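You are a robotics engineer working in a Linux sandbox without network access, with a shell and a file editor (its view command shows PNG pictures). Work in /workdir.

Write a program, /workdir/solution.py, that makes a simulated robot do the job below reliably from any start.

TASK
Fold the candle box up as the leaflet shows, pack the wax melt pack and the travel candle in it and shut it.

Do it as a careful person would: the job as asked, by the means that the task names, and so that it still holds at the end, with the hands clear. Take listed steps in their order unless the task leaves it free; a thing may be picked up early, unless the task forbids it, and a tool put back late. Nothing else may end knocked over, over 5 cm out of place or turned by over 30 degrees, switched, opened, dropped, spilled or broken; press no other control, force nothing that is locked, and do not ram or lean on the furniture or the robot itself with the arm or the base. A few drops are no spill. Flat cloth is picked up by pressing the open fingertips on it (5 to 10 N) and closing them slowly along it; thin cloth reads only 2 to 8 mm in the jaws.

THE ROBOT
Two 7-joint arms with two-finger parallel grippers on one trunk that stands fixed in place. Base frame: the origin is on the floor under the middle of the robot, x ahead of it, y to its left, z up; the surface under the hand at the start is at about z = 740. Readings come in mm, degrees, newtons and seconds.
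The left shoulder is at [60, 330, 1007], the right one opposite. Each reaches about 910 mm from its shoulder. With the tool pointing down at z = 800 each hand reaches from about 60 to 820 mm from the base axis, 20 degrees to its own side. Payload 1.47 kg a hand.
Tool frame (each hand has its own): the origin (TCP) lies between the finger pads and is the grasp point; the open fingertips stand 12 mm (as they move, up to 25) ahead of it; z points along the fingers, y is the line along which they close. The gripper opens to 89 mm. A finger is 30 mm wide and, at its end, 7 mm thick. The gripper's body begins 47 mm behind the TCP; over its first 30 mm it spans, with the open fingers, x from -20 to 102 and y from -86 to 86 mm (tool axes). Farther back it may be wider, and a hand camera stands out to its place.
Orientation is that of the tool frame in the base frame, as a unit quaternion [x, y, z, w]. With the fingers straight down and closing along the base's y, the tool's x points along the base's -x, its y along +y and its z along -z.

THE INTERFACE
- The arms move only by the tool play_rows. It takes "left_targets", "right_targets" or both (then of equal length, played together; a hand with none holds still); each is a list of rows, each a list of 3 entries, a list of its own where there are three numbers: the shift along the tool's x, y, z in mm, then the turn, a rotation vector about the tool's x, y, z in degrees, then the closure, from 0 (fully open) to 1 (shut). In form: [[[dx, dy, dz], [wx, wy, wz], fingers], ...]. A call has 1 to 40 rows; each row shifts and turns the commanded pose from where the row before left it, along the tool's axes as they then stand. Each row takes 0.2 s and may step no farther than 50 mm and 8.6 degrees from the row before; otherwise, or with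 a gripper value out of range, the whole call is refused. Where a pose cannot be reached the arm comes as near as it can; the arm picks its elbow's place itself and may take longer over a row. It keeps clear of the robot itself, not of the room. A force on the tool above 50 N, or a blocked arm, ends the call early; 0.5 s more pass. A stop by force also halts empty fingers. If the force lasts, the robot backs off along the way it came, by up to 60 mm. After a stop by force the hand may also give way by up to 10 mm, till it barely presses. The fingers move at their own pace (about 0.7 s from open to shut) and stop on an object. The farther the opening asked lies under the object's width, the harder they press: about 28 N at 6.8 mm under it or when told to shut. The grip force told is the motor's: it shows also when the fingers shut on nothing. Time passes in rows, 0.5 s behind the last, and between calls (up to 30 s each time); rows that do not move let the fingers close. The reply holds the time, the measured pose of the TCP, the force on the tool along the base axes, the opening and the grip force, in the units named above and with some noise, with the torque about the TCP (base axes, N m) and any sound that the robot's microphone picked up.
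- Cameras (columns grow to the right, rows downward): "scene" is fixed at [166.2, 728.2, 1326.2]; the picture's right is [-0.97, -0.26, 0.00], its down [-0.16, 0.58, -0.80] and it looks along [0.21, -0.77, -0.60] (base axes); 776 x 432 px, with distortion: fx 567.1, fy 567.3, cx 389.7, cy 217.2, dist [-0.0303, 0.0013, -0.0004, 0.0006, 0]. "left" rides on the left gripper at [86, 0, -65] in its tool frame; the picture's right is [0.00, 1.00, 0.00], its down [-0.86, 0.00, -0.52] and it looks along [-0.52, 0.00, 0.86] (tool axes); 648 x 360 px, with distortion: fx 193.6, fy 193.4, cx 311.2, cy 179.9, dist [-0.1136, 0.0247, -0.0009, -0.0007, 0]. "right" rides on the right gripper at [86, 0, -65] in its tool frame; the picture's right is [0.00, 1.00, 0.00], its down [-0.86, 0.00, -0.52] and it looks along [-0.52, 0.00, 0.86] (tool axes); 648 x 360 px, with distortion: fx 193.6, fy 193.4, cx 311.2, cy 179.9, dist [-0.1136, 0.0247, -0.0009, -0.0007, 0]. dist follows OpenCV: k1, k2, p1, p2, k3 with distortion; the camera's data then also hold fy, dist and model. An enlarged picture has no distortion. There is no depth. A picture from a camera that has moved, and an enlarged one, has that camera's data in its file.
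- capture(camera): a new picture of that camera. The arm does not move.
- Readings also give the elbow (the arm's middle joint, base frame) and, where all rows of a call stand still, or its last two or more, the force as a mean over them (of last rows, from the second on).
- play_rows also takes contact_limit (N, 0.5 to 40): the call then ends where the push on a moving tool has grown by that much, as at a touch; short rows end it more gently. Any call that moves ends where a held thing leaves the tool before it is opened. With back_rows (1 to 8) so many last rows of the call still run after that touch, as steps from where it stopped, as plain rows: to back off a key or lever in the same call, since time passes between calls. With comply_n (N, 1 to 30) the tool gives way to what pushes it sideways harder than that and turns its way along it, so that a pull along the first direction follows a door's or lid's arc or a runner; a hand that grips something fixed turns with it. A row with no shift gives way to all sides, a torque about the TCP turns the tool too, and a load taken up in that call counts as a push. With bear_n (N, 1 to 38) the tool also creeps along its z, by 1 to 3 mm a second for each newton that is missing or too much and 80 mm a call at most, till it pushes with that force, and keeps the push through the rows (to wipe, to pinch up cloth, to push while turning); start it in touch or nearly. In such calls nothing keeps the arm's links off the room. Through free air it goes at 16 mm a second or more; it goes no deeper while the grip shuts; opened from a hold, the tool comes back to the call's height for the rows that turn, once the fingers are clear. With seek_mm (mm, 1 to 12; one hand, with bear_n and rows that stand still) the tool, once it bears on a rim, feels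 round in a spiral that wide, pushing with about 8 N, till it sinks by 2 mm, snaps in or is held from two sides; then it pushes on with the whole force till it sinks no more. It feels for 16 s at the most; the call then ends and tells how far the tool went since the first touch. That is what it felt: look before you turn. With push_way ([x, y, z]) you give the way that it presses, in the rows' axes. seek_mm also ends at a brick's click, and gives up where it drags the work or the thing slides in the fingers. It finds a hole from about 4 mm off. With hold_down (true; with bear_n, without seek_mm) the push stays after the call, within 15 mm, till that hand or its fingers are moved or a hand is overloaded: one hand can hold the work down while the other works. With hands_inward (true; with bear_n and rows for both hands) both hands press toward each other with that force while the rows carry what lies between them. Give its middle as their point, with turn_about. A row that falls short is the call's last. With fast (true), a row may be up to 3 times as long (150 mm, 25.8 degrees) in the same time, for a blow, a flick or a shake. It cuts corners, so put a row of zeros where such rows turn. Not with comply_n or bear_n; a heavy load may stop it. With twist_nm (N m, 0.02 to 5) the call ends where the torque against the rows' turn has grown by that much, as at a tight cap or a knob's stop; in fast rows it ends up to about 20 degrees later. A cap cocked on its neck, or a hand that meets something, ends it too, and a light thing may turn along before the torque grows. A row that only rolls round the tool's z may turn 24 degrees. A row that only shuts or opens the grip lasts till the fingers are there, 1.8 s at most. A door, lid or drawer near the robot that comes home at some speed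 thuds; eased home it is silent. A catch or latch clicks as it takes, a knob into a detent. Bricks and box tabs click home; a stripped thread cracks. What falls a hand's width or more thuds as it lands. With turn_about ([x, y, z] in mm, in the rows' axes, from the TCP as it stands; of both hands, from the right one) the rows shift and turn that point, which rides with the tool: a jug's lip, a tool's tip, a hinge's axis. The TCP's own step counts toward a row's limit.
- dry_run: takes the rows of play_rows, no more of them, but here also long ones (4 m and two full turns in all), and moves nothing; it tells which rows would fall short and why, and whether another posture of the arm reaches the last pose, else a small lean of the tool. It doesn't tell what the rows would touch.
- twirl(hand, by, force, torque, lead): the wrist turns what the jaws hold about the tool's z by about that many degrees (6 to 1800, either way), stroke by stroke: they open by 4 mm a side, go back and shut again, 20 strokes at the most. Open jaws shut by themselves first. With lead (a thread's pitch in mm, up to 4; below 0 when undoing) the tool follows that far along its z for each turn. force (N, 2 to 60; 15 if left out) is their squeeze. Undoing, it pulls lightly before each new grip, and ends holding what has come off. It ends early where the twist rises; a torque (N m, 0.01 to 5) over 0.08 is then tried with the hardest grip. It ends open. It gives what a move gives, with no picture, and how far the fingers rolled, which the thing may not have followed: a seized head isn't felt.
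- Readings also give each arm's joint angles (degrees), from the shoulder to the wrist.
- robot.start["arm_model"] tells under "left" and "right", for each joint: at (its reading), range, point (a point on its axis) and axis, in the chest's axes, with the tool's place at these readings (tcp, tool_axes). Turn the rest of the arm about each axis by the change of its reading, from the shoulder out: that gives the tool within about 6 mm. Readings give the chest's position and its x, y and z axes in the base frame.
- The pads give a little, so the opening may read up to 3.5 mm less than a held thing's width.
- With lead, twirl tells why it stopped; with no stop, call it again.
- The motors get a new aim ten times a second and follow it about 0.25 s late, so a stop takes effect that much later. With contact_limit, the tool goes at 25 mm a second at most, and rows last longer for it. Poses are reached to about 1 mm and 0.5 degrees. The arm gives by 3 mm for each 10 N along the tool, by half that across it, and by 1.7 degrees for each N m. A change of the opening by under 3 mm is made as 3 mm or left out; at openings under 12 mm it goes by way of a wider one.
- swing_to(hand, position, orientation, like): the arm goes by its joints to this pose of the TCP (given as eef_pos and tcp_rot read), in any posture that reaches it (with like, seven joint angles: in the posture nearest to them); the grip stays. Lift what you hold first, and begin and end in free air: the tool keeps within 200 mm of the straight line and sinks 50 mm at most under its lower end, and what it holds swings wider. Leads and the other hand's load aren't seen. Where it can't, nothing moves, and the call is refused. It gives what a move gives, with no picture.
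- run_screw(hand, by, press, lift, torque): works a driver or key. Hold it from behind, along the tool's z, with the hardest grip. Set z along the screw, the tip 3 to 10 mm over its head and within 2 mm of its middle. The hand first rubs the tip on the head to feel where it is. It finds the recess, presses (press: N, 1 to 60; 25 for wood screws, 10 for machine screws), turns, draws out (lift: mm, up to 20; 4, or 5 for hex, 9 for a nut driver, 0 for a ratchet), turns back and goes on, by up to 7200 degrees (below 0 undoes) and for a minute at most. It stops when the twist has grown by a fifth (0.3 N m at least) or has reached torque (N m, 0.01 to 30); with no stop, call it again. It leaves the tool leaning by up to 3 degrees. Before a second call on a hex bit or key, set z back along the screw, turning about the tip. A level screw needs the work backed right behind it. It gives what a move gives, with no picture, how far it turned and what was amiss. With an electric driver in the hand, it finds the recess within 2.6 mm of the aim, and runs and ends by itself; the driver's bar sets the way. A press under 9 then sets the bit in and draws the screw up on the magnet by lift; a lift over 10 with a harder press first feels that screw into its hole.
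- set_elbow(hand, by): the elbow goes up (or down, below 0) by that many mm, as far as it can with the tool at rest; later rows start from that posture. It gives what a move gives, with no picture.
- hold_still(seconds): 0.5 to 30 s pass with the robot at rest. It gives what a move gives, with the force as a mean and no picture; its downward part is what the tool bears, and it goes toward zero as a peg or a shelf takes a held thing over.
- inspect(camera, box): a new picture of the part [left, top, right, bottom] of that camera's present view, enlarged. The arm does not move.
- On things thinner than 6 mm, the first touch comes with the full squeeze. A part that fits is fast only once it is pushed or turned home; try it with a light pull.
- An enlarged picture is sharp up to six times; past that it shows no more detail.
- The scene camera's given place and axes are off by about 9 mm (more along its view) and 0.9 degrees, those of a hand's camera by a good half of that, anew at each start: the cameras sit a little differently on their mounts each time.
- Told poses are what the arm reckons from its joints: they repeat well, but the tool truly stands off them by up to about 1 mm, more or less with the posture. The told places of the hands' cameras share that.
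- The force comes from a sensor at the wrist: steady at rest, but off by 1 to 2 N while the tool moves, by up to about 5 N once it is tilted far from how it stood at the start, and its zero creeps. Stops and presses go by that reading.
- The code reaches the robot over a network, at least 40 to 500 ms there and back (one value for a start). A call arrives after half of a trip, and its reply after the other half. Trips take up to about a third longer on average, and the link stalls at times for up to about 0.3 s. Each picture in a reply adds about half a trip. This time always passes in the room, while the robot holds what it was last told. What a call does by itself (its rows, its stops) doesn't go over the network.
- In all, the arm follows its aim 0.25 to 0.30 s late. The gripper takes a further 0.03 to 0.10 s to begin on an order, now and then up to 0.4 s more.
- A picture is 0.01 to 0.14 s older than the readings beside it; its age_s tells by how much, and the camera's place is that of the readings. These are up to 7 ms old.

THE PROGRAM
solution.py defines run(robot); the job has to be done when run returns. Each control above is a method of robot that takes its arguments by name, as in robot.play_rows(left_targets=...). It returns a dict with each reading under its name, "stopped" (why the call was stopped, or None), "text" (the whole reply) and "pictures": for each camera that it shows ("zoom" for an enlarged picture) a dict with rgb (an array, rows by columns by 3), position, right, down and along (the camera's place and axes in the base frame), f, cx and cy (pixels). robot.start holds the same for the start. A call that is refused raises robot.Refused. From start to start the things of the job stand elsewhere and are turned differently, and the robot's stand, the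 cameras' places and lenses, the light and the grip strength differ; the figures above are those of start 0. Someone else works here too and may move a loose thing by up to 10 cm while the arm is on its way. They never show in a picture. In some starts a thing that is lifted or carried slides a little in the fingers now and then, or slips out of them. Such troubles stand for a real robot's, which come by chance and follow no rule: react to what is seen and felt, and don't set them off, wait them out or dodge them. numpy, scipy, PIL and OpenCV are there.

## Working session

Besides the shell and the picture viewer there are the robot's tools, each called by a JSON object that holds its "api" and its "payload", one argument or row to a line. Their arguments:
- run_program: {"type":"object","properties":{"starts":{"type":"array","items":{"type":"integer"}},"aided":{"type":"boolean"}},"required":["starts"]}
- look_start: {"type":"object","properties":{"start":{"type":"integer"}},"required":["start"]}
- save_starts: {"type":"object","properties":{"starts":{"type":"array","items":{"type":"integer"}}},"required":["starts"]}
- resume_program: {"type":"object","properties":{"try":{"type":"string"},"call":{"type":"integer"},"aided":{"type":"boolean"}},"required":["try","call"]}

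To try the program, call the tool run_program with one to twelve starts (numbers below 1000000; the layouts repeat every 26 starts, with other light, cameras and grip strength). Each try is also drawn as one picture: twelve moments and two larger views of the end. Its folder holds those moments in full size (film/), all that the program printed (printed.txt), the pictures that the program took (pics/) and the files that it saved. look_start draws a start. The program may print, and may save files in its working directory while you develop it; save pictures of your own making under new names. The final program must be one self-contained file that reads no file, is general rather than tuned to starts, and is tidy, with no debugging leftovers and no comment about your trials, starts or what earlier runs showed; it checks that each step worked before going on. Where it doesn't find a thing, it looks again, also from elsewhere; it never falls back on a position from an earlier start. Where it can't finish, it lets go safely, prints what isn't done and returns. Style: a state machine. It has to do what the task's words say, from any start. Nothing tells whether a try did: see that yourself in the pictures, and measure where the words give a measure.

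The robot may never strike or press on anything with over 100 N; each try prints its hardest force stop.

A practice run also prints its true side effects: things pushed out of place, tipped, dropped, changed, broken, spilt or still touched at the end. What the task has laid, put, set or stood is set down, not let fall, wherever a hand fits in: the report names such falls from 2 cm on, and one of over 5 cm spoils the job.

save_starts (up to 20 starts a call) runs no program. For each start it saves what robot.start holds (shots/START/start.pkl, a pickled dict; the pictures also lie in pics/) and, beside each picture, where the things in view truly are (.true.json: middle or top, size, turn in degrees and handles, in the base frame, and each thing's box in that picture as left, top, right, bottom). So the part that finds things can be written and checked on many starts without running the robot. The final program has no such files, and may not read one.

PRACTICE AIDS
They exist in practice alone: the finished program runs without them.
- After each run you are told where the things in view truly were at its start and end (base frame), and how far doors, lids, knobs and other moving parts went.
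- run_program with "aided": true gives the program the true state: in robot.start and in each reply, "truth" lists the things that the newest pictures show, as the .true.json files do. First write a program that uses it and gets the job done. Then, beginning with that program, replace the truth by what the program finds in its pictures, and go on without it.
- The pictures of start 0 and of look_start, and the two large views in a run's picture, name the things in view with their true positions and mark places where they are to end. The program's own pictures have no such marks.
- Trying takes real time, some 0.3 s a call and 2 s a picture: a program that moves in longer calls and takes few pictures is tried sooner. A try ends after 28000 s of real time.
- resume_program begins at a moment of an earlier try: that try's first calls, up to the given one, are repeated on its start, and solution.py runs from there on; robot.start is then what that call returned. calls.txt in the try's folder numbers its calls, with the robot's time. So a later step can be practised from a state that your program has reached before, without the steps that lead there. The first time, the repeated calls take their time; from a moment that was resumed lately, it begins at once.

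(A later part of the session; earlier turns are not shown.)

```bash
cd /workdir && cat src/dev_tail.py | head -150; ls runs/065_start28 | head -30; ls runs/065_start28/pics | head -80
```

```text
# ============================================================================ DEV HARNESS
import pickle, time, os, traceback
np.set_printoptions(precision=1, suppress=True, linewidth=250)
SHORT = {'left side':'LS','right side':'RS','left front ear':'LFE','right front ear':'RFE','left back ear':'LBE','right back ear':'RBE','front wall':'FW','wall top':'WT','inner wall':'IW','back wall':'BW','lid':'LID','left lid wing':'LW','right lid wing':'RW','lid flap':'FL'}
def hinge_of(name, m):
    near, far = ('right', 'left') if m > 0 else ('left', 'right')
    n = name.replace(near, 'near').replace(far, 'far').replace(' side', '').replace('lid wing', 'wing').replace('lid flap', 'flap')
    return {'front wall': 'front', 'wall top': 'top', 'inner wall': 'inner', 'back wall': 'back'}.get(n, n)
class Dev(Job):
    TRUTH = False; STOP = None
    def __init__(s, robot):
        s.lines = []; s.n = 0; s.truth = {}; s.shown = {}; s.state = '-'; s.t0 = time.time(); s.shots = []; s.nlook = 0
        for t in robot.start.get('truth') or []: s.truth[t['name']] = t
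        Job.__init__(s, robot)
    def log(s, *a):
        s.lines.append(re.sub(r'\. ', ' ', re.sub(r'\[ +', '[', re.sub(r' +', ' ', ' '.join(str(x) for x in a)))).replace('.]', ']'))
        open('log.txt', 'w').write('\n'.join(s.lines) + '\n')
    def call(s, control, **k):
        s.n += 1
        q0 = s.readings.get(str(k.get('hand')) + '_joint angles')
        try: r = Job.call(s, control, **k)
        except Failed as e: s.log('#%d' % s.n, control, 'REFUSED', e); s.n -= 1; raise
        s.cur = {t['name']: t for t in r.get('truth') or []}; s.truth.update(s.cur)
        if control == 'capture':
            s.shots.append({a: b for a, b in s.readings.items() if a not in ('pictures', 'arm_model')} | {'picture': r['pictures'][k['camera']], 'camera': k['camera']})
            return r
        out = []
        for name, v in s.cur.items():
            if 'now' in v and name[11:] in SHORT:
                key = SHORT[name[11:]]
                if abs(v['now'] - s.shown.get(key, 0)) >= 1.5: out.append('%s=%.0f' % (key, v['now'])); s.shown[key] = v['now']
        fs = bs = ''
        for name in ('yellow t-shirt', 'towel', 'box leaflet', 'wax melt pack', 'travel candle'):
            if name in s.cur:
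                c = vec(*s.cur[name]['centre'])
                if np.abs(c - s.shown.setdefault('_' + name, c)).max() > 3: out.append('%s%s' % (name[-6:], c.round().astype(int))); s.shown['_' + name] = c
        if 'mirror' in s.box:
            b = s.cur.get('candle box')
            if b:
                v = np.r_[s.to_box(vec(*b['centre'])) - (0, 0, 1.3), (b['yaw'] - s.box['yaw'] + 180) % 360 - 180, b['tilt']]
                if np.abs(v).max() > 1.6: bs = 'box%s' % v.round().astype(int)
            for h in (s.front, s.rear):
                if np.linalg.norm(h.force) > 1.5: fs += ' %s%s@%s' % ('F' if h is s.front else 'K', s.push(h), s.tip(h).round().astype(int))
                if 1 < h.width < 12 or (h.width > 12 and h.read('gripper_force') > 3): fs += ' w%.1f' % h.width
        for h in s.hands:
            mg = np.minimum(h.joints - h.chain.low, h.chain.high - h.joints)
            if (mg.min() < 8 or abs(h.joints[5]) < 15) and (h.name + '_targets' in k): fs += ' %sq%s' % (h.name[0], h.joints.round().astype(int))
        extra = [l[:130] for l in r['text'].split('\n') if any(w in l for w in ('leant', 'sound', 'heard', 'click', 'short', 'stopped', 'itself'))]
        h = s.right
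        if control != 'hold_still' and ('right_targets' in k or k.get('hand') == 'right'):
            _, _, P, A = h.chain.forward(h.joints); m = -P[3, 1] + 85 * abs(A[3, 1]) + 55 - h.chain.side_room
            if m > 15 or any('leant' in e for e in extra): extra.append('WALL+%.0f %s' % (m, h.joints.round()))
        if control == 'swing_to' and (r['stopped'] or np.abs(vec(*k['like']) - r[k['hand'] + '_joint angles']).max() > 12): extra.append('%s -> %s at %s' % (q0, vec(*k['like']), r[k['hand'] + '_joint angles']))
        who = ''.join('F' if h is s.front else 'K' for h in s.hands if h.name + '_targets' in k or k.get('hand') == h.name)
        what = {'play_rows': 'bear' if 'bear_n' in k else '', 'hold_still': 'wait', 'swing_to': 'swing'}[control]
        line = [f for f in traceback.extract_stack() if f.name in STATES or f.name in ('fold_side', 'fold_ears', 'pack', 'lift_far_edge', 'let_go')]
        s.log('#%d t%.0f' % (s.n, r['t']), 'L%d' % line[-1].lineno if line else '', who + what, fs, ' '.join(out), bs, '; '.join(extra))
        return r
    def true_box(s):
        t = s.truth; c = t.get('candle box')
        if not c: return None
        b = dict(s.box); m = b.get('mirror', 1)
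        for name, v in t.items():
            if 'now' in v and name[11:] in SHORT: b[hinge_of(name[11:], m)] = v['now']
        yaw, o = c['yaw'], vec(*c['centre'][:2]); P, Q = [(0, 0)], [o]
        L = {'left side': (-69, 0), 'right side': (69, 0), 'front wall': (0, -64), 'back wall': (0, 64)}
        if abs(b['back']) < 4 and abs(b['lid']) < 4: L.update({'lid': (0, 103), 'lid flap': (0, 221)})
        for k, p in L.items():
            if 'candle box ' + k in s.fresh: P.append(p); Q.append(s.fresh['candle box ' + k]['pivot'][:2])
        b['rise'] = 0.
        if s.state == 'crease_near_side' and c['tilt'] > 0:
            b['rise'] = float(np.degrees(np.arcsin((c['centre'][2] - 741.3) / 69))); b['near'] = 0.
        P, Q = np.array(P, float), np.array(Q, float); P[:, 0] = m * 69 + (P[:, 0] - m * 69) * cosd(b['rise'])
        if len(P) >= 4:
            H = (P - P.mean(0)).T @ (Q - Q.mean(0)); yaw = np.degrees(np.arctan2(H[0, 1] - H[1, 0], H[0, 0] + H[1, 1]))
        o = Q.mean(0) - turn(UP, yaw)[:2, :2] @ P.mean(0)
        b.update(x=o[0], y=o[1], yaw=yaw); return b
    def look(s, *hands):
        s.shots = []; before = dict(s.box); views = Job.look(s, *hands); s.fresh = {}
        for shot in s.shots: s.fresh.update({t['name']: t for t in shot.get('truth') or []})
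        s.nlook += 1
        pickle.dump(dict(shots=s.shots, state=s.state, box=before, loose=getattr(s, 'loose', None), forms=list(getattr(s, 'forms', ())), true=s.true_box(), truth=s.truth, call=s.n,
                         cams={h.name: (c.error.copy(), c.white) for h, c in s.cameras.items()}), open('look_%03d.pkl' % s.nlook, 'wb'))
        return views
    def compare(s, tag, keys=()):
        t = s.true_box()
        if t is None: return s.log(tag, vec(s.box['x'], s.box['y'], s.box['yaw']), {k: round(s.box[k]) for k in keys})
        d = box_axes(s.box).T @ (s.box['x'] - t['x'], s.box['y'] - t['y'], 0)
        s.log(tag, vec(d[0], d[1], (s.box['yaw'] - t['yaw'] + 180) % 360 - 180), ' '.join('%s %.0f/%.0f' % (k, s.box[k], t[k]) for k in keys))
    def locate(s, *forms, **loose):
        s.loose = loose; s.forms = forms
        if not s.TRUTH:
            try: views = Job.locate(s, *forms, **loose)
            except Failed: s.log('  loc%d %.2f' % (s.nlook, np.divide(*s.last.agreement.sum(0)))); raise
            finally: s.loose = None
            s.compare('  loc%d %.2f' % (s.nlook, np.divide(*s.last.agreement.sum(0))), [*loose, *(k for k in ('near wing', 'flap', 'inner') if forms and k in forms[0])]); return views
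        prior = dict(s.box); s.step_back, keep = (lambda: (_ for _ in ()).throw(Failed('unsure'))), s.step_back
        got = []; s.look = lambda *h: got.append(Dev.look(s, *h)) or got[-1]
        try: Job.locate(s, *forms, **loose); s.compare('  shadow%d' % s.nlook, loose)
        except Failed: s.log('  shadow%d unsure' % s.nlook)
        del s.look, s.step_back; s.loose = None
        t = s.true_box(); s.box = prior; s.box.update({k: t[k] for k in ('x', 'y', 'yaw', *loose, *(forms[0] if forms else ()))})
        return got[-1]
    def calibrate(s, views):
        ok = Job.calibrate(s, views); s.compare('calib %s' % ok); s.log(*(c.error for c in s.cameras.values()))
        tp = pickle.load(open('/workdir/dev/trueposes.pkl', 'rb')); s.layout = min(range(26), key=lambda n: np.linalg.norm(np.subtract(tp[n][0][:2], (s.box['x'], s.box['y']))) + abs((tp[n][1] - s.box['yaw'] + 180) % 360 - 180)); s.log('layout', s.layout); return ok
    def seek(s, item, *hands):
        Job.seek(s, item, *hands); p = s.places[item.name]; t = s.truth.get(item.name)
        if t: s.log('  seek', item.name, vec(p['x'] - t['centre'][0], p['y'] - t['centre'][1], (p['yaw'] - t['yaw'] + 90) % 180 - 90))
    def save(s):
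        pickle.dump(dict(box=s.box, items=s.places, packed=s.packed, edge=s.edge, snag=s.snag, cloths=s.cloths, region=s.region, room=s.right.chain.side_room, model={k: s.robot.start.get(k) for k in ('arm_model',)},
                         cams={h.name: (c.error, c.white) for h, c in s.cameras.items()}, joints={h.name: h.joints for h in s.hands}, aims={h.name: tuple(h.aim) for h in s.hands}, state=s.state, n=s.n, truth=s.truth, shown=s.shown), open('state_%03d.pkl' % s.n, 'wb'))
    def restore(s, d):
        s.box, s.edge, s.cloths, s.region, s.right.chain.side_room, s.n = d['box'], d['edge'], d.get('cloths') or (d['middle'] - 262, d['middle'] + 262), d['region'], d['room'], d['n']
        s.box.setdefault('pitch', 0.); s.snag = d.get('snag')
        s.places, s.packed = d['items'], d.get('packed', {'pack_candle': [WAX.name], 'tuck_wings': [WAX.name, CANDLE.name]}.get(d['state'], []))
        s.front, s.rear = s.hands[::s.box['mirror']]; s.truth = d['truth'] | s.truth; s.shown = d['shown']; s.saved = d['cams']
        for h in s.hands: h.aim = Way(*d['aims'][h.name])
    def view(s, hand, picture):
        if hand not in s.cameras and hasattr(s, 'saved'):
            c = s.cameras[hand] = Camera(picture); c.error, c.white = s.saved[hand.name]
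        return Job.view(s, hand, picture)
STATES = [k for k, f in vars(Job).items() if callable(f) and f.__code__.co_argcount == 1 and k not in ('run', 'packing_step', 'free_place', 'in_the_way')]
def wrap(name):
    def f(s):
        if s.STOP == name: s.log('STOP'); s.state = name; s.save(); return 'done'
        s.state = name; s.log('==', name, '#%d t%.0f real%.0f' % (s.n, s.readings['t'], time.time() - s.t0), '' if s.snag is None else s.snag); s.save()
        fault = CONFIG.get('inject', {}).get(getattr(s, 'layout', None))
        if fault == 'flap_out' and name == 'tuck_flap' and not hasattr(s, 'faulted'):
            s.faulted = True; at = lambda z: s.way((0, -33, z), tool(180), 0); s.script = []
            s.move(s.front, at(130), at(95)); s.move(s.front, at(52), step=4); s.wait(5); s.rise(130, s.front); return 'check_lid'
        try: return getattr(Job, name)(s)
        except Failed as e: s.log('FAILED', e); raise
    return f
for _k in STATES: setattr(Dev, _k, wrap(_k))
def run(robot):
    Dev.TRUTH, Dev.STOP, Dev.TRIES = CONFIG.get('truth', False), CONFIG.get('stop'), CONFIG.get('tries', 3)
    state = 'survey'
    if 'resume' in CONFIG:
        d = pickle.load(open(CONFIG['resume'], 'rb')); robot.start.update(d['model']); state = CONFIG.get('state', d['state'])
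    s = Dev(robot); s.log('wall clock', time.strftime('%H:%M:%S', time.gmtime()))
    if 'resume' in CONFIG: s.restore(d)
    try: s.run(state)
    except Exception: s.log(traceback.format_exc()); raise
    finally: s.log('end real%.0f' % (time.time() - s.t0), time.strftime('%H:%M:%S', time.gmtime()), 'edge', s.edge, s.cloths, {k: round(v) for k, v in s.shown.items() if k[0] != '_'})
calls.txt
film
film.png
log.txt
look_001.pkl
look_002.pkl
look_003.pkl
look_004.pkl
look_005.pkl
look_006.pkl
look_007.pkl
look_008.pkl
look_009.pkl
look_010.pkl
look_011.pkl
look_012.pkl
look_013.pkl
look_014.pkl
look_015.pkl
look_016.pkl
look_017.pkl
look_018.pkl
look_019.pkl
look_020.pkl
look_021.pkl
look_022.pkl
look_023.pkl
look_024.pkl
look_025.pkl
look_026.pkl
000_left.json
000_left.png
000_right.json
000_right.png
000_scene.json
000_scene.png
005_left.json
005_left.png
006_right.json
006_right.png
010_left.json
010_left.png
011_right.json
011_right.png
018_left.json
018_left.png
019_right.json
019_right.png
024_left.json
024_left.png
025_right.json
025_right.png
036_left.json
036_left.png
037_right.json
037_right.png
045_left.json
045_left.png
046_right.json
046_right.png
051_left.json
051_left.png
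052_right.json
052_right.png
062_left.json
062_left.png
064_right.json
064_right.png
073_left.json
073_left.png
074_right.json
074_right.png
120_left.json
120_left.png
121_right.json
121_right.png
153_left.json
153_left.png
154_right.json
154_right.png
158_left.json
158_left.png
159_right.json
159_right.png
164_left.json
164_left.png
165_right.json
165_right.png
175_left.json
175_left.png
176_right.json
176_right.png
180_left.json
180_left.png
181_right.json
181_right.png
190_left.json
190_left.png
191_right.json
191_right.png
196_left.json
196_left.png
197_right.json
197_right.png
202_left.json
202_left.png
203_right.json
203_right.png
219_left.json
219_left.png
```

```bash
cd /workdir && sed -n 1,200p src/p1_base.py
```

```text
"""Folds the candle box, packs the wax melt pack and the travel candle in it and shuts it.

The job is a state machine (class Job). Every state looks first, acts, and checks what it did.
Motions are written in the box frame: origin in the middle of the box floor on the table,
+Y toward the lid, +X toward the side that is nearer to the robot, z up. The "front" hand works
at the front wall, the "rear" hand at the lid. Lengths are in mm, angles in degrees, forces in N.
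"""
import copy
import re
from collections import Counter, namedtuple
from contextlib import suppress
from functools import partial
from itertools import product, takewhile

import cv2
import numpy as np
from scipy.spatial.transform import Rotation

TABLE = 740.0
X, Y, UP = np.eye(3)


class Failed(Exception):
    """A step did not work."""


# ---------------------------------------------------------------------------- geometry

def vec(*values):
    return np.array(values, float)


def sind(angle):
    return np.sin(np.radians(angle))


def cosd(angle):
    return np.cos(np.radians(angle))


def turn(axis, angle):
    """The rotation about a unit axis."""
    return cv2.Rodrigues(np.radians(angle) * np.asarray(axis, float))[0]


def rotation_between(start, end):
    """The rotation vector that takes one frame to another, in the first one's axes."""
    return Rotation.from_matrix(start.T @ end).as_rotvec(degrees=True)


def frame(z, x):
    z = z / np.linalg.norm(z)
    x = x - z * (x @ z)
    x = x / np.linalg.norm(x)
    return np.column_stack([x, np.cross(z, x), z])


def cuboid(low, high):
    return np.array(list(product(*zip(low, high))), float)


# ---------------------------------------------------------------------------- arms and grippers

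OPEN = 88.8
PAD_HALF_WIDTH = 15.0
PAD_THICKNESS = 6.5
GRIPPER_SOLIDS = [cuboid((-24, -56, z - 28), (36, 56, z)) for z in range(-44, -200, -28)] + [
    cuboid((30, -22, -104), (114, 22, -60)), cuboid((-58, -22, -124), (-24, 22, -76))]
# Balls round the gripper (x, y, z in the tool frame and radius) and the arm's radius, with some room.
GRIPPER_BALLS = np.array([(0, 0, -230, 55), (0, 0, -180, 50), (-38, 0, -100, 32), (60, 0, -82, 28), (93, 0, -82, 30),
                          *((0, side * y, z, radius) for side in (1, -1) for y, z, radius in
                            ((22, -130, 40), (22, -75, 40), (62, -42, 26), (30, 0, 28)))], float)
ARM_RADIUS = 70.0
MAST = vec(-95, 0)      # the post between the robot's arms

Way = namedtuple("Way", "position axes closure")


def tool(camera, lean=0.0, toward=0.0):
    """Fingers down, the camera at one azimuth, the wrist leant toward another."""
    upright = frame(-UP, vec(cosd(camera), sind(camera), 0))
    return turn((-sind(toward), cosd(toward), 0), lean) @ upright


def tip_depth(width):
    """How far the fingertips stand ahead of the TCP at this opening."""
    return np.sqrt(55.0 ** 2 - (width / 2 - 8.9) ** 2) - 29.8


FINGER_EDGE = (-PAD_HALF_WIDTH, 0, tip_depth(0))    # the shut fingertips' edge away from the camera


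def closure(width):
    return float(np.clip(1 - width / OPEN, 0, 1))


def divide(start, end, count):
    """So many even steps from one waypoint to the next."""
    spin = np.radians(rotation_between(start.axes, end.axes))
    return [Way(start.position + share * (end.position - start.position),
                start.axes @ cv2.Rodrigues(share * spin)[0], end.closure)
            for share in np.arange(1, count + 1) / count]


def steps_needed(start, end, step):
    shift = np.linalg.norm(end.position - start.position)
    spin = rotation_between(start.axes, end.axes)
    most = 23.0 if shift < 0.01 and np.linalg.norm(spin[:2]) < 0.01 else 8.0
    return int(np.ceil(max(shift / step, np.linalg.norm(spin) / most, 0.5) - 1e-6))


def gripper_balls(position, axes):
    return np.c_[position + GRIPPER_BALLS[:, :3] @ axes.T, GRIPPER_BALLS[:, 3]]


def crowding(balls, others):
    """Grows as two sets of balls overlap; each is given moment by moment, or once if it is at rest."""
    if balls.ndim == others.ndim == 3:
        balls, others = balls[:len(others)], others[:len(balls)]
    ours, theirs = balls[..., :, None, :], others[..., None, :, :]
    overlap = ours[..., 3] + theirs[..., 3] - np.linalg.norm(ours[..., :3] - theirs[..., :3], axis=-1)
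    return (np.maximum(0, overlap.max(axis=(0, 2))) ** 2).sum() / 120


class Chain:
    """An arm's kinematics, for choosing postures that later rows can follow."""

    def __init__(self, start, name):
        model = start["arm_model"][name]
        chest, axes = np.array(start["chest position"]), np.array(start["chest axes"]).T
        self.outward = 1 if name == "left" else -1
        self.home = np.array(model["at"])
        self.low, self.high = np.array(model["range"]).T
        self.points = np.array(model["point"]) @ axes.T + chest
        self.axes = np.array(model["axis"]) @ axes.T
        self.axes /= np.linalg.norm(self.axes, axis=1, keepdims=True)
        self.tcp = axes @ model["tcp"] + chest
        self.tool = Rotation.from_matrix(axes @ np.array(model["tool_axes"]).T).as_matrix()
        self.side_room = np.inf if name == "left" else 450.0

    def forward(self, joints):
        """The tool's position and axes, and each joint's point and axis."""
        spin, shift = np.eye(3), np.zeros(3)
        points, axes = np.empty((7, 3)), np.empty((7, 3))
        for i, angle in enumerate(joints - self.home):
            points[i], axes[i] = spin @ self.points[i] + shift, spin @ self.axes[i]
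            spin = spin @ turn(self.axes[i], angle)
            shift = points[i] - spin @ self.points[i]
        return spin @ self.tcp + shift, spin @ self.tool, points, axes

    @staticmethod
    def jacobian(position, points, axes):
        return np.vstack([np.cross(axes, position - points).T / 300, axes.T])

    def solve(self, way, joints):
        """The joints at a waypoint, found by the least motion from these; None if out of reach."""
        for _ in range(30):
            position, axes, points, joint_axes = self.forward(joints)
            spin = axes @ cv2.Rodrigues(axes.T @ way.axes)[0].ravel()
            error = np.concatenate([(way.position - position) / 300, spin])
            size = np.linalg.norm(error)
            if size < 1e-3:
                return joints
            jacobian = self.jacobian(position, points, joint_axes)
            damped = jacobian @ jacobian.T + 1e-4 * np.eye(6)
            change = jacobian.T @ np.linalg.solve(damped, error * min(1, 0.3 / size))
            joints = joints + np.degrees(change)
        return None

    @staticmethod
    def skeleton(points, axes):
        """Points along the arm, from the middle of the upper arm to the wrist."""
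        elbow, wrist = points[3], points[5]
        bend = wrist - axes[4] * (axes[4] @ (wrist - elbow))
        return np.vstack([(points[1] + elbow) / 2, elbow, np.linspace(bend, wrist, 8)])

    def strains(self, joints):
        """Penalties for an arm far out or near the mast, a low elbow, singular postures and joint limits."""
        position, tool_axes, points, axes = self.forward(joints)
        elbow, wrist, flange = self.outward * vec(points[3], points[5], position - 280 * tool_axes[:, 2])[:, 1]
        beyond = max(elbow + 85 * abs(axes[3, 1]), wrist + 15, flange) + 55 - self.side_room
        gap = np.linalg.norm(self.skeleton(points, axes)[:, :2] - MAST, axis=1).min()
        ease = np.linalg.svd(self.jacobian(position, points, axes), compute_uv=False)[-1]
        margin = np.delete(np.minimum(joints - self.low, self.high - joints), 3).min()
        shortfalls = (beyond, 115 - gap, 1250 - points[3, 2], 0.35 - ease, 30 - abs(joints[5]), 30 - margin)
        return ((np.maximum(0, shortfalls) / (17, 8, 60, 0.055, 9, 13)) ** (4, 2, 2, 2, 2, 4)) * (5, 1, 1, 1, 1, 2)

    def swing_strain(self, path):
        """Grows as a swing takes the arm near things, or the tool down or off the straight line."""
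        places = np.array([self.forward(joints)[0] for joints in path])
        astray = np.linalg.norm(places - np.linspace(places[0], places[-1], len(path)), axis=1).max()
        sunk = places[[0, -1], 2].min() - places[:, 2].min()
        return max(self.strains(joints)[:2].sum() for joints in path) + (astray / 110) ** 4 + (sunk / 25) ** 4

    def balls(self, joints):
        """Balls round the arm and the gripper."""
        position, axes, points, joint_axes = self.forward(joints)
        arm = self.skeleton(points, joint_axes)
        return np.vstack([np.c_[arm, np.full(len(arm), ARM_RADIUS)], gripper_balls(position, axes)])
```

```bash
cd /workdir && sed -n 200,472p src/p1_base.py
```

```text
    def follow(self, joints, ways):
        """The joints at each waypoint when rows lead through them, and the worst strain on the way."""
        worst, here, path = self.strains(joints), ways[0], []
        for way in ways:
            count = steps_needed(here, way, 20.0)
            if count > 1:
                for row in divide(here, way, (count + 2) // 3):
                    reached = self.solve(row, joints)
                    joints = joints if reached is None else reached
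                    worst = np.maximum(worst, 500 if reached is None else self.strains(joints))
                here = way
            path.append(joints)
        return path, worst.sum()

    def postures(self, way):
        """Some easy postures at a waypoint that differ in the elbow's place or the wrist's roll.

        None has the upper arm upright, as a swing may then end with the shoulder turned any way.
        """
        offset = way.position - self.points[0]
        bearing = -self.outward * np.degrees(np.arctan2(offset[1], offset[0]))
        found = []
        for swivel, tilt, roll in product((0, -35, 35, -70, 70), (-15, 15, -45, 45), (-110, 110)):
            joints = self.solve(way, vec(bearing + swivel, tilt, -swivel, 120, 0, 60, roll))
            if joints is not None:
                joints = (joints + 180) % 360 - 180
                if (self.strains(joints).sum() < 50 and np.all((self.low < joints) & (joints < self.high))
                        and abs(joints[1]) > 8 and all(np.abs(joints - other).max() > 10 for other in found)):
                    found.append(joints)
        return found


# How an arm may follow waypoints: by rows alone, or after a swing into a posture. transit holds its
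# balls on the way to the first waypoint, limbs the arm's balls at each of them.
Course = namedtuple("Course", "swing cost transit limbs")
Swing = namedtuple("Swing", "start end posture")


class Hand:
    """One hand: its readings and its last waypoint (aim)."""

    def __init__(self, name, readings):
        self.name, self.readings = name, readings
        self.chain = Chain(readings, name)
        self.aim = Way(self.position, self.axes, closure(self.width))

    def read(self, key):
        return np.array(self.readings[f"{self.name}_{key}"], float)

    position = property(lambda self: self.read("eef_pos"))
    axes = property(lambda self: Rotation.from_quat(self.read("tcp_rot")).as_matrix())
    force = property(lambda self: self.read("contact_force"))
    width = property(lambda self: float(self.read("grip_width")))
    joints = property(lambda self: self.read("joint angles"))

    def aim_where_it_is(self):
        self.aim = Way(self.position, self.axes, self.aim.closure)

    def shifted(self, shift=(0, 0, 0), width=None):
        """The present aim, shifted along the base axes."""
        return Way(self.aim.position + shift, self.aim.axes,
                   self.aim.closure if width is None else closure(width))

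    def aloft(self, way, other, room=200):
        """A waypoint near this one with room for a swing, also from the other hand's position."""
        x, y, z = way.position + 60 * UP
        if np.hypot(x - other[0], y - other[1]) < room:
            y = other[1] + room * self.chain.outward
        return Way(vec(min(x, 560), y, max(z, TABLE + 210)), way.axes, self.aim.closure)

    def courses(self, ways, other=None):
        """The courses for following waypoints; with the other hand's position, also those with a swing."""
        chain = self.chain

        def rows(joints, start, end, count):
            return chain.follow(joints, [start, *divide(start, end, count)])
        options = [(None, *rows(self.joints, self.aim, ways[0], 9))]
        if other is not None:
            for room in (200, 120, 0):
                start = self.aloft(self.aim, other, room)
                rising, at_first = rows(self.joints, self.aim, start, 3)
                if at_first < 20:
                    break
            for end in (self.aloft(ways[0], other), start._replace(axes=ways[0].axes)):
                for posture in chain.postures(end):
                    swinging = np.linspace(rising[-1], posture, 10)
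                    sinking, at_last = rows(posture, end, ways[0], 4)
                    effort = 5 + np.abs(posture - rising[-1]).sum() / 300 + chain.swing_strain(swinging)
                    options.append((Swing(start, end, posture), [*rising, *swinging, *sinking],
                                    at_first + at_last / 2 + effort))
        found = []
        for swing, transit, cost in options:
            path, strain = chain.follow(transit[-1], ways)
            found.append(Course(swing, strain + cost / (1 if swing else 2), np.array([*map(chain.balls, transit[1:])]),
                                np.array([chain.balls(at)[:-len(GRIPPER_BALLS)] for at in path])))
        return found

    def solids(self):
        """Convex hulls of the gripper's body and the forearm, which may hide things."""
        position, axes = self.position, self.axes
        links = [*self.chain.forward(self.joints)[2][3:6], position - 230 * axes[:, 2]]
        block = cuboid((-48,) * 3, (48,) * 3)
        return ([position + solid @ axes.T for solid in GRIPPER_SOLIDS]
                + [point + block for a, b in zip(links, links[1:]) for point in np.linspace(a, b, 5)])


# One step of a rehearsed state: each hand's waypoint, and the hands that approach theirs in it.
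Moment = namedtuple("Moment", "ways approaching")


class Body:
    """Moves both hands through waypoints given in the base frame."""

    def __init__(self, robot):
        self.robot = robot
        self.readings = dict(robot.start)
        self.left, self.right = self.hands = [Hand(n, self.readings) for n in ("left", "right")]
        self.script = []

    def call(self, control, **arguments):
        try:
            reply = getattr(self.robot, control)(**arguments)
        except self.robot.Refused as refusal:
            raise Failed(f"{control} was refused: {refusal}") from None
        self.readings.update(reply)
        return reply

    def require(self, fine, trouble):
        if not fine:
            raise Failed(trouble)

    def wait(self, seconds):
        self.call("hold_still", seconds=seconds)

    def move(self, hand, *ways, **options):
        return self.play({hand: ways}, **options)

    def play(self, paths, step=35.0, **options):
        """Plays equally long lists of waypoints together; returns the last reply."""
        hands, legs = list(paths), list(zip(*paths.values()))
        for _ in range(12):
            rows, last = [], [hand.aim for hand in hands]
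            for leg in legs:
                count = max(steps_needed(a, b, step) for a, b in zip(last, leg))
                rows += zip(*(divide(a, b, count) for a, b in zip(last, leg)))
                last = leg
            reply = self.play_rows(hands, rows[:40], options)
            stop, done = reply["stopped"], 40
            if stop and "left the tool" in stop:
                row = re.search(r"row (\d+)", stop)
                done = int(row.group(1)) - 1 if row else 0
            elif stop and "as was asked" in stop:
                return reply
            elif stop:
                raise Failed(stop)
            legs = rows[done:]
            if not legs:
                return reply
        raise Failed("the move was interrupted again and again")

    def play_rows(self, hands, rows, options):
        targets = {}
        for hand, ways in zip(hands, zip(*rows)):
            targets[hand.name + "_targets"] = [
                [(a.axes.T @ (b.position - a.position)).tolist(),
                 rotation_between(a.axes, b.axes).tolist(), b.closure]
                for a, b in zip((hand.aim, *ways), ways)]
        reply = self.call("play_rows", **targets, **options)
        misses = re.findall(r"short by ([\d.]+) mm and ([\d.]+) degrees", reply["text"])
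        for hand, way in zip(hands, rows[-1]):
            hand.aim = way
            if reply["stopped"] or misses:
                hand.aim_where_it_is()
            elif "bear_n" in options:
                hand.aim = way._replace(position=hand.position)
        if any(float(mm) > 4 or float(degrees) > 4 for mm, degrees in misses):
            raise Failed("a pose was out of reach")
        return reply

    def bear(self, hand, force, direction, seconds=2.0, stay=False, shift=(0, 0, 0)):
        """Pushes along a direction of the base frame; with stay, till the hand is next moved."""
        if force > 15 and -hand.force @ direction < 4:
            self.bear(hand, 8, direction, 1.0, stay)
        way = hand.aim.axes.T @ direction / np.linalg.norm(direction)
        keep = {"hold_down": True} if stay else {}
        return self.move(hand, *[hand.shifted(shift)] * round(seconds / 0.2), step=3, bear_n=force,
                         push_way=way.tolist(), **keep)

    def rise(self, height, *hands):
        """Lifts hands straight up into free air, where aim and pose agree again."""
        self.play({hand: [hand.shifted(UP * max(0, TABLE + height - hand.aim.position[2]))] * 2
                   for hand in hands})
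        for hand in hands:
            if (np.linalg.norm(hand.position - hand.aim.position) > 1.5
                    or np.linalg.norm(rotation_between(hand.axes, hand.aim.axes)) > 1):
                hand.aim_where_it_is()

    def approach(self, hovers):
        """Takes hands to waypoints in free air, the farther one first, in postures fit for what is to follow."""
        ahead = self.moments_ahead(hovers)
        waiting = sorted(hovers, key=lambda hand: hovers[hand].position[0])
        while waiting:
            hand = waiting.pop()
            courses = self.best_courses(hand, ahead, bool(waiting))
            for other in waiting:
                self.give_way(other, courses[0].transit)
            self.take_course(hand, hovers[hand], courses)

    def other(self, hand):
        return self.right if hand is self.left else self.left

    def moments_ahead(self, hovers):
        """What the script expects from this approach on."""
        while self.script and not self.script[0].approaching:
            self.script.pop(0)
        self.script = self.script[1:]
        return [Moment({hand.name: hovers.get(hand, hand.aim) for hand in self.hands}, ()), *self.script]

    def courses_ahead(self, hand, other, ahead, may_swing):
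        """A hand's courses up to its next approach, past the other hand's gripper."""
        ahead = list(takewhile(lambda moment: hand.name not in moment.approaching, ahead))
        gripper = np.array([gripper_balls(*moment.ways[other.name][:2]) for moment in ahead])
        return [course._replace(cost=course.cost + crowding(course.limbs, gripper))
                for course in hand.courses([moment.ways[hand.name] for moment in ahead],
                                           other.position if may_swing else None)]

    def best_courses(self, hand, ahead, other_is_free):
        """A hand's courses that suit what lies ahead of both arms; best first."""
        other = self.other(hand)
        standing = other.chain.balls(other.joints)
        for may_swing in (False, True):
            theirs = self.courses_ahead(other, hand, ahead, may_swing and other_is_free)
            ours = self.courses_ahead(hand, other, ahead, may_swing)
            costs = [our.cost + (0 if other_is_free else crowding(our.transit, standing))
                     + min(their.cost + crowding(our.limbs, their.limbs) for their in theirs) for our in ours]
            if costs[0] < 12:
                break
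        return [ours[i]._replace(cost=costs[i]) for i in np.argsort(costs)]

    def give_way(self, hand, transit):
        """Moves a hand toward its own side till its arm is clear of the other's transit."""
        ways = [hand.shifted(distance * hand.chain.outward * Y) for distance in range(0, 301, 50)]
        for way, joints in zip(ways, hand.chain.follow(hand.joints, ways)[0]):
            if crowding(transit, hand.chain.balls(joints)) < 2:
                break
        if way is not ways[0]:
            courses = hand.courses([way], self.other(hand).position)
            self.take_course(hand, way, sorted(courses, key=lambda course: course.cost + crowding(
                transit, course.transit[-1]) + crowding(course.transit, transit[0])))

    def take_course(self, hand, way, courses):
        """Goes to a waypoint by the first of these courses for which the robot finds a way."""
        for course in courses:
            self.require(course.cost < courses[0].cost + 100, f"the {hand.name} arm found no safe way")
            if course.swing is None or self.swing(hand, *course.swing):
                break
        self.move(hand, way, step=45.0)

    def swing(self, hand, start, end, posture):
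        """Goes by rows to one waypoint and by the joints to another; tells whether the robot would."""
        if hand.aim is not start:
            self.move(hand, start, step=45.0)
            hand.aim = start
        try:
            self.call("swing_to", hand=hand.name, position=end.position.tolist(), like=posture.tolist(),
                      orientation=Rotation.from_matrix(end.axes).as_quat().tolist())
        except Failed:
            return False
        hand.aim = end
        self.require(np.linalg.norm(hand.position - end.position) < 5 and np.abs(hand.joints - posture).max() < 40,
                     "the arm did not reach its posture")
        return True
```

```bash
cd /workdir && for s in 28 30 51; do echo "=== $s"; awk '/== free_blank/{c++} c==1' runs/065_start$s/log.txt | head -42 | cut -c1-170; done
```

```text
=== 28
== free_blank #49 t95 real486 [381.6 251.2 740 ]
#50 t99 L1189 K box[0 0 2 0 1] 
#51 t101 L1189 Kswing box[0 0 2 0 1] 
#52 t102 L1189 K -shirt[378 329 764] box[0 0 2 0 1] 
#53 t105 L1189 F box[0 0 2 0 1] 
#54 t108 L1189 Fswing box[0 0 2 0 1] 
#55 t109 L1189 F box[0 0 2 0 1] 
 loc9 0.71 [1.4 -0.1 -0.2] 
#58 t111 L1191 F box[-1 0 2 1 1] 
#59 t112 L1192 F w2.9 LS=81 box[1 1 2 1 1] 
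#60 t114 L1193 K w2.9 box[1 1 2 1 1] 
#61 t116 L1194 K w2.9 K[-0.3 -0.1 -3 ]@[-41 215 13] LS=83 FL=4 RW=-2 LID=1 BW=-1 box[0 0 4 1 2] stopped in row 10 (left hand): the force on the tool changed by as much as
#62 t125 L1196 K F[-3.2 1.9 0.1]@[73 9 14] w3.2 K[3.1 -0.4 -6.1]@[-43 215 14] w7.6 box[2 1 1 2 1] 
#63 t127 L1200 K w3.2 w4.4 LS=81 FL=2 BW=1 box[1 1 2 1 1] 
#64 t128 L1205 F F[1.5 -2.8 0.3]@[76 0 15] w2.9 K[-1.5 2.5 0.5]@[-45 225 22] w4.0 box[6 -9 2 1 1] 
#65 t130 L1205 F w2.9 w4.0 box[12 -21 1 1 1] 
#66 t131 L1205 F w2.9 w4.0 box[17 -31 2 1 1] 
#67 t132 L1205 F F[1.2 -3.1 0.4]@[94 -31 15] w3.2 K[-1.3 3.1 0.7]@[-45 225 22] w4.0 box[22 -40 2 1 1] 
#68 t134 L1205 F F[3.3 -7.8 0 ]@[98 -38 16] w3.2 K[-3.6 7.3 1.2]@[-43 223 22] w4.0 box[26 -46 3 2 2] 
#69 t135 L1205 F F[4.2 -9.3 -0.1]@[99 -41 17] w3.2 K[-4.3 8.9 0.9]@[-43 223 21] w4.0 LS=80 box[28 -48 4 2 2] 
#70 t136 L1205 F F[5.1 -10.9 0.1]@[101 -45 18] w3.2 K[-4.8 10.6 1 ]@[-42 222 21] w4.0 box[30 -52 4 2 2] 
#71 t137 L1205 F F[5.8 -13.3 -0.3]@[103 -48 18] w3.2 K[-5.8 12.7 0.9]@[-41 221 22] w4.0 rq[57 2 -9 154 -15 15 134] box[31 -55 5 2 2] 
#72 t138 L1205 F F[7 -15.1 -0.3]@[104 -51 20] w3.2 K[-6.9 14.4 0.9]@[-40 220 22] w4.0 rq[57 1 -10 155 -15 14 134] -shirt[375 325 762] box[32 -57 6 3 3] 
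#73 t139 L1205 F F[6.5 -13.1 -0.1]@[107 -57 19] w3.2 K[-6.3 12.3 1.1]@[-41 221 21] w4.0 rq[57 0 -10 156 -15 14 134] FL=-0 box[36 -65 5 2 2] 
#74 t140 L1205 F F[7.6 -15.2 -0.2]@[109 -60 20] w3.2 K[-7.3 14.2 1.1]@[-40 220 21] w4.0 rq[57 0 -10 157 -16 14 134] box[37 -68 5 2 3] 
#75 t141 L1205 F F[8.2 -17 0 ]@[110 -64 20] w3.2 K[-8.3 16.5 1.4]@[-39 219 21] w4.0 rq[56 -1 -10 158 -16 13 134] LS=78 box[39 -70 6 2 3] 
#76 t142 L1205 F F[9.2 -19.3 -0.4]@[111 -67 21] w3.2 K[-9.5 18.6 1.3]@[-38 218 21] w4.0 rq[56 -2 -11 159 -16 13 134] LID=-1 -shirt[374 321 762] box[39 -73 7 2 3] 
#77 t144 L1205 F F[10.4 -21.7 -0.5]@[113 -70 21] w3.2 K[-10.7 20.9 1.3]@[-37 217 21] w4.0 rq[56 -2 -11 160 -17 12 133] box[41 -76 7 2 3] 
#78 t144 L1205 F F[11.8 -23.6 -0.3]@[114 -73 23] w3.2 K[-11.8 23.2 1.3]@[-36 215 21] w4.0 rq[56 -3 -11 160 -17 12 133] LS=76 box[42 -79 8 3 4] 
#79 t146 L1205 F F[13.1 -26.3 -0.6]@[115 -76 23] w3.2 K[-13.2 25.7 1.2]@[-35 214 21] w4.0 rq[55 -4 -11 161 -18 12 133] BW=-1 box[44 -81 8 3 4] 
#80 t147 L1205 F F[14.4 -28.2 -1.2]@[116 -80 24] w3.2 K[-14.5 28.2 1.1]@[-34 213 21] w4.0 rq[55 -4 -12 162 -18 12 133] BW=-3 FW=3 -shirt[373 317 762] box[44 -83 9 3 5] 
#81 t148 L1205 F F[15.6 -30.6 -1 ]@[118 -83 25] w3.2 K[-15.8 30.1 1 ]@[-34 212 21] w4.0 rq[54 -5 -12 162 -19 11 133] FL=-2 WT=2 box[45 -86 10 3 6] 
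#82 t150 L1208 F F[4.3 -7.1 -2.6]@[109 -61 19] w3.2 K[-4.8 8.7 0.9]@[-42 222 21] w4.0 LS=80 BW=-1 -shirt[375 321 761] box[37 -67 5 2 4] 
#83 t151 L1211 K F[8 -15.6 -2.3]@[65 20 21] w2.9 K[-8.5 15.7 2.9]@[-87 307 40] w4.0 BW=1 box[-7 14 8 2 5] 
#84 t154 L1212 KF rq[56 0 -9 156 -16 13 135] LS=75 FL=-0 LID=1 box[-13 42 2 2 1] right hand out of reach, approached as far as the arm can: row 1 (row 1: the arm can't ta
#85 t155 L1213 KF box[-13 42 2 2 1] 
FAILED the cloth did not come off the blank
#86 t157 L1039 K box[-13 42 2 2 1] 
#87 t158 L1040 K box[-13 42 2 2 1] 
#88 t159 L1041 K box[-13 42 2 2 1] 
#89 t161 L1039 F box[-13 42 2 2 1] 
#90 t162 L1040 F box[-13 42 2 2 1] 
=== 30
== free_blank #48 t92 real411 [460 358 740]
#49 t98 L1189 K box[1 -2 0 0 0] 
#50 t100 L1189 F box[1 -2 0 0 0] 
#51 t104 L1189 Fswing box[1 -2 0 0 0] 
#52 t105 L1189 F box[1 -2 0 0 0] 
 loc9 0.83 [-0.6 -0.3 -0.5] 
#55 t107 L1191 F 
#56 t109 L1192 F w2.8 LS=81 box[1 -2 1 0 0] 
#57 t111 L1193 K w2.8 box[1 -2 1 0 0] 
#58 t114 L1194 K w2.8 K[-0.1 0.1 -2.8]@[47 234 9] -shirt[438 434 764] box[1 -2 1 0 0] stopped in row 10 (left hand): the force on the tool changed by as much as was asked
#59 t122 L1196 K w3.1 K[-2.1 -0.7 -5.6]@[51 234 9] w6.6 -shirt[443 433 763] box[0 -3 1 -1 0] 
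#60 t124 L1200 K F[0.3 -2.8 -0.6]@[72 11 15] w3.1 K[-0.8 3.1 0.2]@[49 245 18] w5.2 -shirt[443 438 764] 
#61 t125 L1205 F F[1.1 -7.1 -0.4]@[73 3 17] w3.1 K[-1 7.1 0.2]@[49 243 17] w5.2 box[2 -8 2 0 1] 
#62 t127 L1205 F F[0.9 -9.5 -0.3]@[74 0 18] w3.1 K[-1.6 9.5 -0.2]@[50 241 17] w5.2 box[2 -11 3 0 1] 
#63 t128 L1205 F F[1 -11.2 -0.7]@[75 -4 19] w3.1 K[-1.6 10.7 0 ]@[50 240 17] w5.2 LID=0 box[4 -15 3 0 2] 
#64 t129 L1205 F F[1.8 -13.5 -0.5]@[76 -7 19] w3.1 K[-1.6 12.9 0 ]@[50 239 17] w5.2 LS=79 box[4 -18 4 0 2] 
#65 t130 L1205 F F[1.6 -15.1 -0.7]@[76 -11 20] w3.1 K[-1.6 14.8 -0.1]@[50 238 17] w5.2 BW=-0 box[5 -20 4 0 2] 
#66 t131 L1205 F F[2.1 -17.2 -0.4]@[77 -14 21] w3.1 K[-2.1 16.5 0 ]@[51 236 17] w4.9 box[6 -24 5 0 2] 
#67 t132 L1205 F F[2 -19.4 -0.7]@[78 -17 21] w3.1 K[-2.2 18.7 0.3]@[51 235 17] w4.9 -shirt[443 434 764] box[6 -27 5 0 3] 
#68 t133 L1205 F F[2.8 -21.2 -0.5]@[78 -21 22] w3.1 K[-3.1 20.5 -0.4]@[52 234 16] w4.9 BW=-3 box[6 -30 7 0 4] 
#69 t134 L1205 F F[2.7 -22.9 -1.2]@[78 -25 22] w3.1 K[-3.1 21.9 -0.3]@[51 233 16] w4.9 FL=-2 box[6 -33 7 0 5] 
#70 t136 L1205 F F[2.7 -24.5 -2 ]@[79 -29 23] w3.1 K[-3.2 23.5 -0.3]@[52 232 16] w4.9 LID=-2 WT=2 box[7 -35 8 1 5] 
#71 t137 L1205 F F[3 -24.7 -2.1]@[79 -33 23] w3.1 K[-3.4 24 -0.3]@[52 231 16] w4.9 BW=-4 box[7 -36 9 1 5] 
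#72 t138 L1205 F F[3.3 -22.8 -1.6]@[80 -40 22] w3.1 K[-3.3 22.5 -0.2]@[52 233 16] w4.9 FL=-3 box[8 -39 8 0 5] 
#73 t139 L1205 F F[3.5 -24.5 -2.1]@[80 -43 23] w3.1 K[-3.5 24 -0.2]@[52 232 16] w4.9 box[9 -42 9 0 6] 
#74 t140 L1205 F F[3.8 -24.8 -1.4]@[80 -49 23] w3.1 K[-3.8 24.7 -0.4]@[52 231 16] w4.9 box[9 -42 9 0 6] 
#75 t141 L1205 F F[4.2 -24.7 -1.9]@[81 -54 23] w3.1 K[-3.9 24.8 -0.2]@[52 231 16] w4.9 box[9 -42 9 0 6] 
#76 t142 L1205 F F[4.3 -24.9 -2 ]@[81 -58 23] w3.1 K[-4 24.7 -0.2]@[52 231 16] w4.9 box[10 -42 9 0 6] 
#77 t144 L1205 F F[3.8 -22.8 -1 ]@[82 -65 22] w3.1 K[-3.8 23 -0.2]@[52 233 16] w4.9 box[10 -41 8 0 5] 
#78 t145 L1205 F F[2.9 -24.9 -2 ]@[82 -69 22] w3.1 K[-3.9 23.9 -0.2]@[52 232 16] w4.9 box[11 -42 9 0 6] 
#79 t146 L1205 F F[4.1 -24.8 -1.7]@[82 -74 22] w3.1 K[-4 24.6 -0.1]@[52 231 16] w4.9 box[11 -43 9 0 6] 
#80 t147 L1205 F F[4.3 -25.4 -0.9]@[83 -79 22] w3.1 K[-4.1 24.7 -0.4]@[52 231 16] w4.9 box[11 -43 9 0 6] 
#81 t148 L1205 F F[3.5 -22.8 -1.4]@[84 -86 21] w3.1 K[-3.5 22.2 -0.3]@[52 233 16] w4.9 box[13 -42 8 0 5] 
#82 t149 L1205 F F[3.1 -24.9 -1 ]@[85 -89 22] w3.1 K[-3.4 24.2 -0.3]@[52 232 16] w4.9 box[12 -44 9 0 6] 
#83 t150 L1205 F F[3.8 -25 -1.5]@[85 -93 21] w3.1 K[-3.8 24.4 -0.2]@[52 231 16] w4.9 box[13 -44 9 0 6] 
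#84 t152 L1205 F F[3.9 -28.4 0 ]@[86 -96 22] w3.1 K[-4.1 27.5 -0.5]@[53 230 16] w4.9 box[14 -47 10 0 6] 
#85 t154 L1208 F F[0.5 -3 -7.7]@[81 -74 18] w2.8 K[-0.6 6.2 0.4]@[49 243 18] w4.9 BW=-0 box[10 -26 4 0 3] 
#86 t156 L1211 K F[1.5 -12.6 -5.8]@[72 20 20] w3.1 K[-1.7 13.4 1.9]@[40 339 35] w4.9 LID=-0 BW=2 -shirt[443 441 767] box[0 69 7 0 4] 
#87 t159 L1212 KF FL=1 LS=73 box[-3 89 2 0 1] 
#88 t160 L1213 KF box[-3 89 2 0 1] 
FAILED the cloth did not come off the blank
#89 t162 L1039 K box[-3 89 2 0 1] 
=== 51
== free_blank #52 t119 real658 [380 254.3 740 ]
#53 t124 L1189 K box[-1 -1 3 0 1] 
#54 t126 L1189 Kswing -shirt[375 321 762] box[-1 -1 3 0 1] 
#55 t128 L1189 K box[-1 -1 3 0 1] 
#56 t134 L1189 F box[-1 -1 3 0 1] 
 loc10 0.71 [1.6 0.3 -0.2] 
#59 t138 L1191 F box[-1 -1 3 0 1] 
#60 t140 L1192 F w3.2 LS=80 box[1 0 2 0 1] 
#61 t141 L1193 K w2.8 box[1 0 2 0 1] 
#62 t144 L1194 K w2.8 K[-1.6 -0.7 -3.6]@[-77 204 13] LS=83 RW=2 FL=5 LID=-1 BW=-1 box[1 -1 6 0 3] stopped in row 10 (left hand): the force on the tool changed by as much 
#63 t148 L1196 K F[3.5 -2.3 -1 ]@[70 11 17] w3.2 K[-5.6 0.7 -10.4]@[-75 203 14] w8.8 LS=79 RW=-2 FL=2 BW=1 box[-1 -2 3 -1 2] 
#64 t150 L1200 K F[9.1 -9.8 -0.9]@[67 16 19] w3.2 K[-9.6 10.9 -0.9]@[-79 209 19] w8.0 LS=78 FL=0 -shirt[377 325 761] box[-4 5 5 -1 2] 
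#65 t151 L1205 F F[12 -13.7 -1 ]@[67 15 21] w3.6 K[-11.7 13.1 -1 ]@[-78 209 19] w8.0 box[-4 4 7 -1 3] 
#66 t152 L1205 F F[14.8 -17.5 -1.1]@[69 13 23] w4.0 K[-13.9 16.8 -1.9]@[-77 208 19] w8.0 LS=75 BW=-1 box[-3 2 7 -1 4] 
#67 t154 L1205 F F[16.9 -18.9 -0.8]@[70 10 24] w4.0 K[-15.7 18 -2.3]@[-76 207 19] w8.0 BW=-3 box[-2 1 8 -1 5] 
#68 t155 L1205 F F[11.3 -12 -1.1]@[77 1 21] w4.0 K[-11 11.2 0 ]@[-77 210 19] w7.2 LS=78 box[5 -9 6 -2 4] 
#69 t156 L1205 F F[13.5 -13.6 -1.2]@[78 -2 22] w4.0 K[-12.7 13.6 0.1]@[-77 209 18] w7.2 box[7 -10 7 -2 4] 
#70 t158 L1205 F F[5.9 -6.2 -1.1]@[86 -11 19] w3.2 K[-5.7 6.2 0.7]@[-80 212 19] w6.4 BW=1 box[15 -18 5 -1 3] 
#71 t159 L1205 F F[7.6 -8.5 -1.9]@[89 -13 20] w3.2 K[-7.5 8.2 1.2]@[-80 211 19] w6.4 box[17 -21 6 -1 4] 
#72 t161 L1205 F F[9 -10.3 -1.2]@[91 -16 21] w3.2 K[-8.9 10.1 1.3]@[-79 211 19] w6.4 -shirt[375 321 760] box[18 -24 6 -1 4] 
#73 t162 L1205 F F[10.2 -12 -1.7]@[92 -19 21] w3.6 K[-10.1 11.9 1.4]@[-78 210 18] w6.4 box[21 -28 7 -1 4] 
#74 t164 L1205 F F[12 -14.7 -1.8]@[94 -22 23] w3.6 K[-11.7 14.3 1.5]@[-77 209 18] w6.4 box[23 -30 8 -1 4] 
#75 t165 L1205 F F[13.6 -16.7 -2.1]@[96 -24 23] w4.0 K[-13.3 16.6 1.5]@[-76 208 18] w6.8 rq[17 1 34 154 -23 15 143] BW=-0 box[24 -33 9 -1 5] 
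#76 t166 L1205 F F[15.2 -18.4 -2.1]@[98 -27 25] w4.4 K[-14.5 18.1 1.2]@[-76 208 18] w6.8 rq[17 0 35 155 -22 14 142] BW=-2 WT=2 box[25 -34 10 -1 6] 
#77 t168 L1205 F F[15.9 -19.3 -2.5]@[100 -31 26] w4.8 K[-15.3 19.4 1.3]@[-75 207 18] w7.2 rq[17 -1 35 156 -20 14 140] LS=76 IW=2 box[28 -35 11 -2 7] 
#78 t169 L1205 F F[16.4 -19.2 -3.7]@[103 -35 26] w4.8 K[-15.5 19.7 1.3]@[-75 207 18] w7.2 rq[17 -2 35 157 -19 14 139] box[30 -35 11 -2 7] 
#79 t171 L1205 F F[16.4 -19.6 -3.7]@[105 -39 27] w5.6 K[-15.7 19.9 1.2]@[-75 207 18] w7.2 rq[17 -3 34 158 -17 13 137] LS=74 box[32 -34 11 -3 7] 
#80 t172 L1205 F F[17 -20.6 -3.3]@[108 -42 27] w6.4 K[-16.2 20.2 1.3]@[-75 207 18] w7.2 rq[17 -4 34 159 -14 13 136] -shirt[372 317 760] box[33 -35 12 -3 7] 
#81 t173 L1205 F F[17 -20.4 -3.2]@[111 -46 27] w7.2 K[-16.4 20.7 1.3]@[-75 207 17] w7.2 rq[18 -4 34 160 -13 12 134] LS=70 box[34 -34 12 -3 7] 
#82 t175 L1205 F F[16.1 -19.1 -3.3]@[115 -50 26] w9.2 K[-15.8 19.6 1.3]@[-75 207 17] w7.2 rq[18 -5 33 162 -11 12 132] LS=64 box[35 -34 11 -3 7] 
#83 t176 L1205 F F[14.4 -18.8 -3.4]@[119 -55 26] w10.4 K[-15.1 18.8 1.5]@[-76 207 18] w7.2 rq[19 -6 33 162 -8 12 130] LS=58 LFE=2 box[34 -33 10 -4 6] 
#84 t178 L1205 F w6.0 rq[20 -7 32 164 -7 14 128] LFE=-0 BW=0 -shirt[375 326 761] box[19 -4 12 -5 8] stopped in row 2 (right hand): the held thing left the tool; the comma
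#85 t179 L1205 F w6.0 rq[19 -6 32 164 -8 13 128] box[19 -4 11 -4 6] 
#86 t181 L1205 F w6.0 rq[21 -8 30 166 -4 12 124] box[19 -4 10 -4 5] 
#87 t183 L1205 F w6.0 rq[23 -10 28 168 -1 12 121] box[19 -4 10 -5 5] 
#88 t185 L1205 F w6.0 rq[25 -12 26 171 2 12 118] box[19 -4 10 -5 5] 
#89 t187 L1211 K w6.0 -shirt[377 332 765] box[-67 119 19 -7 10] 
#90 t189 L1212 KF rq[25 -12 26 171 2 12 118] LID=1 -shirt[375 329 761] box[-60 117 6 -5 3] 
#91 t191 L1213 KF box[-60 117 5 -5 3] 
== crease_far_side #91 t191 real2556 [380 254.3 740 ]
#92 t194 L1223 F box[-60 117 5 -5 3] 
#93 t196 L1223 Fswing box[-60 117 5 -5 3] 
```

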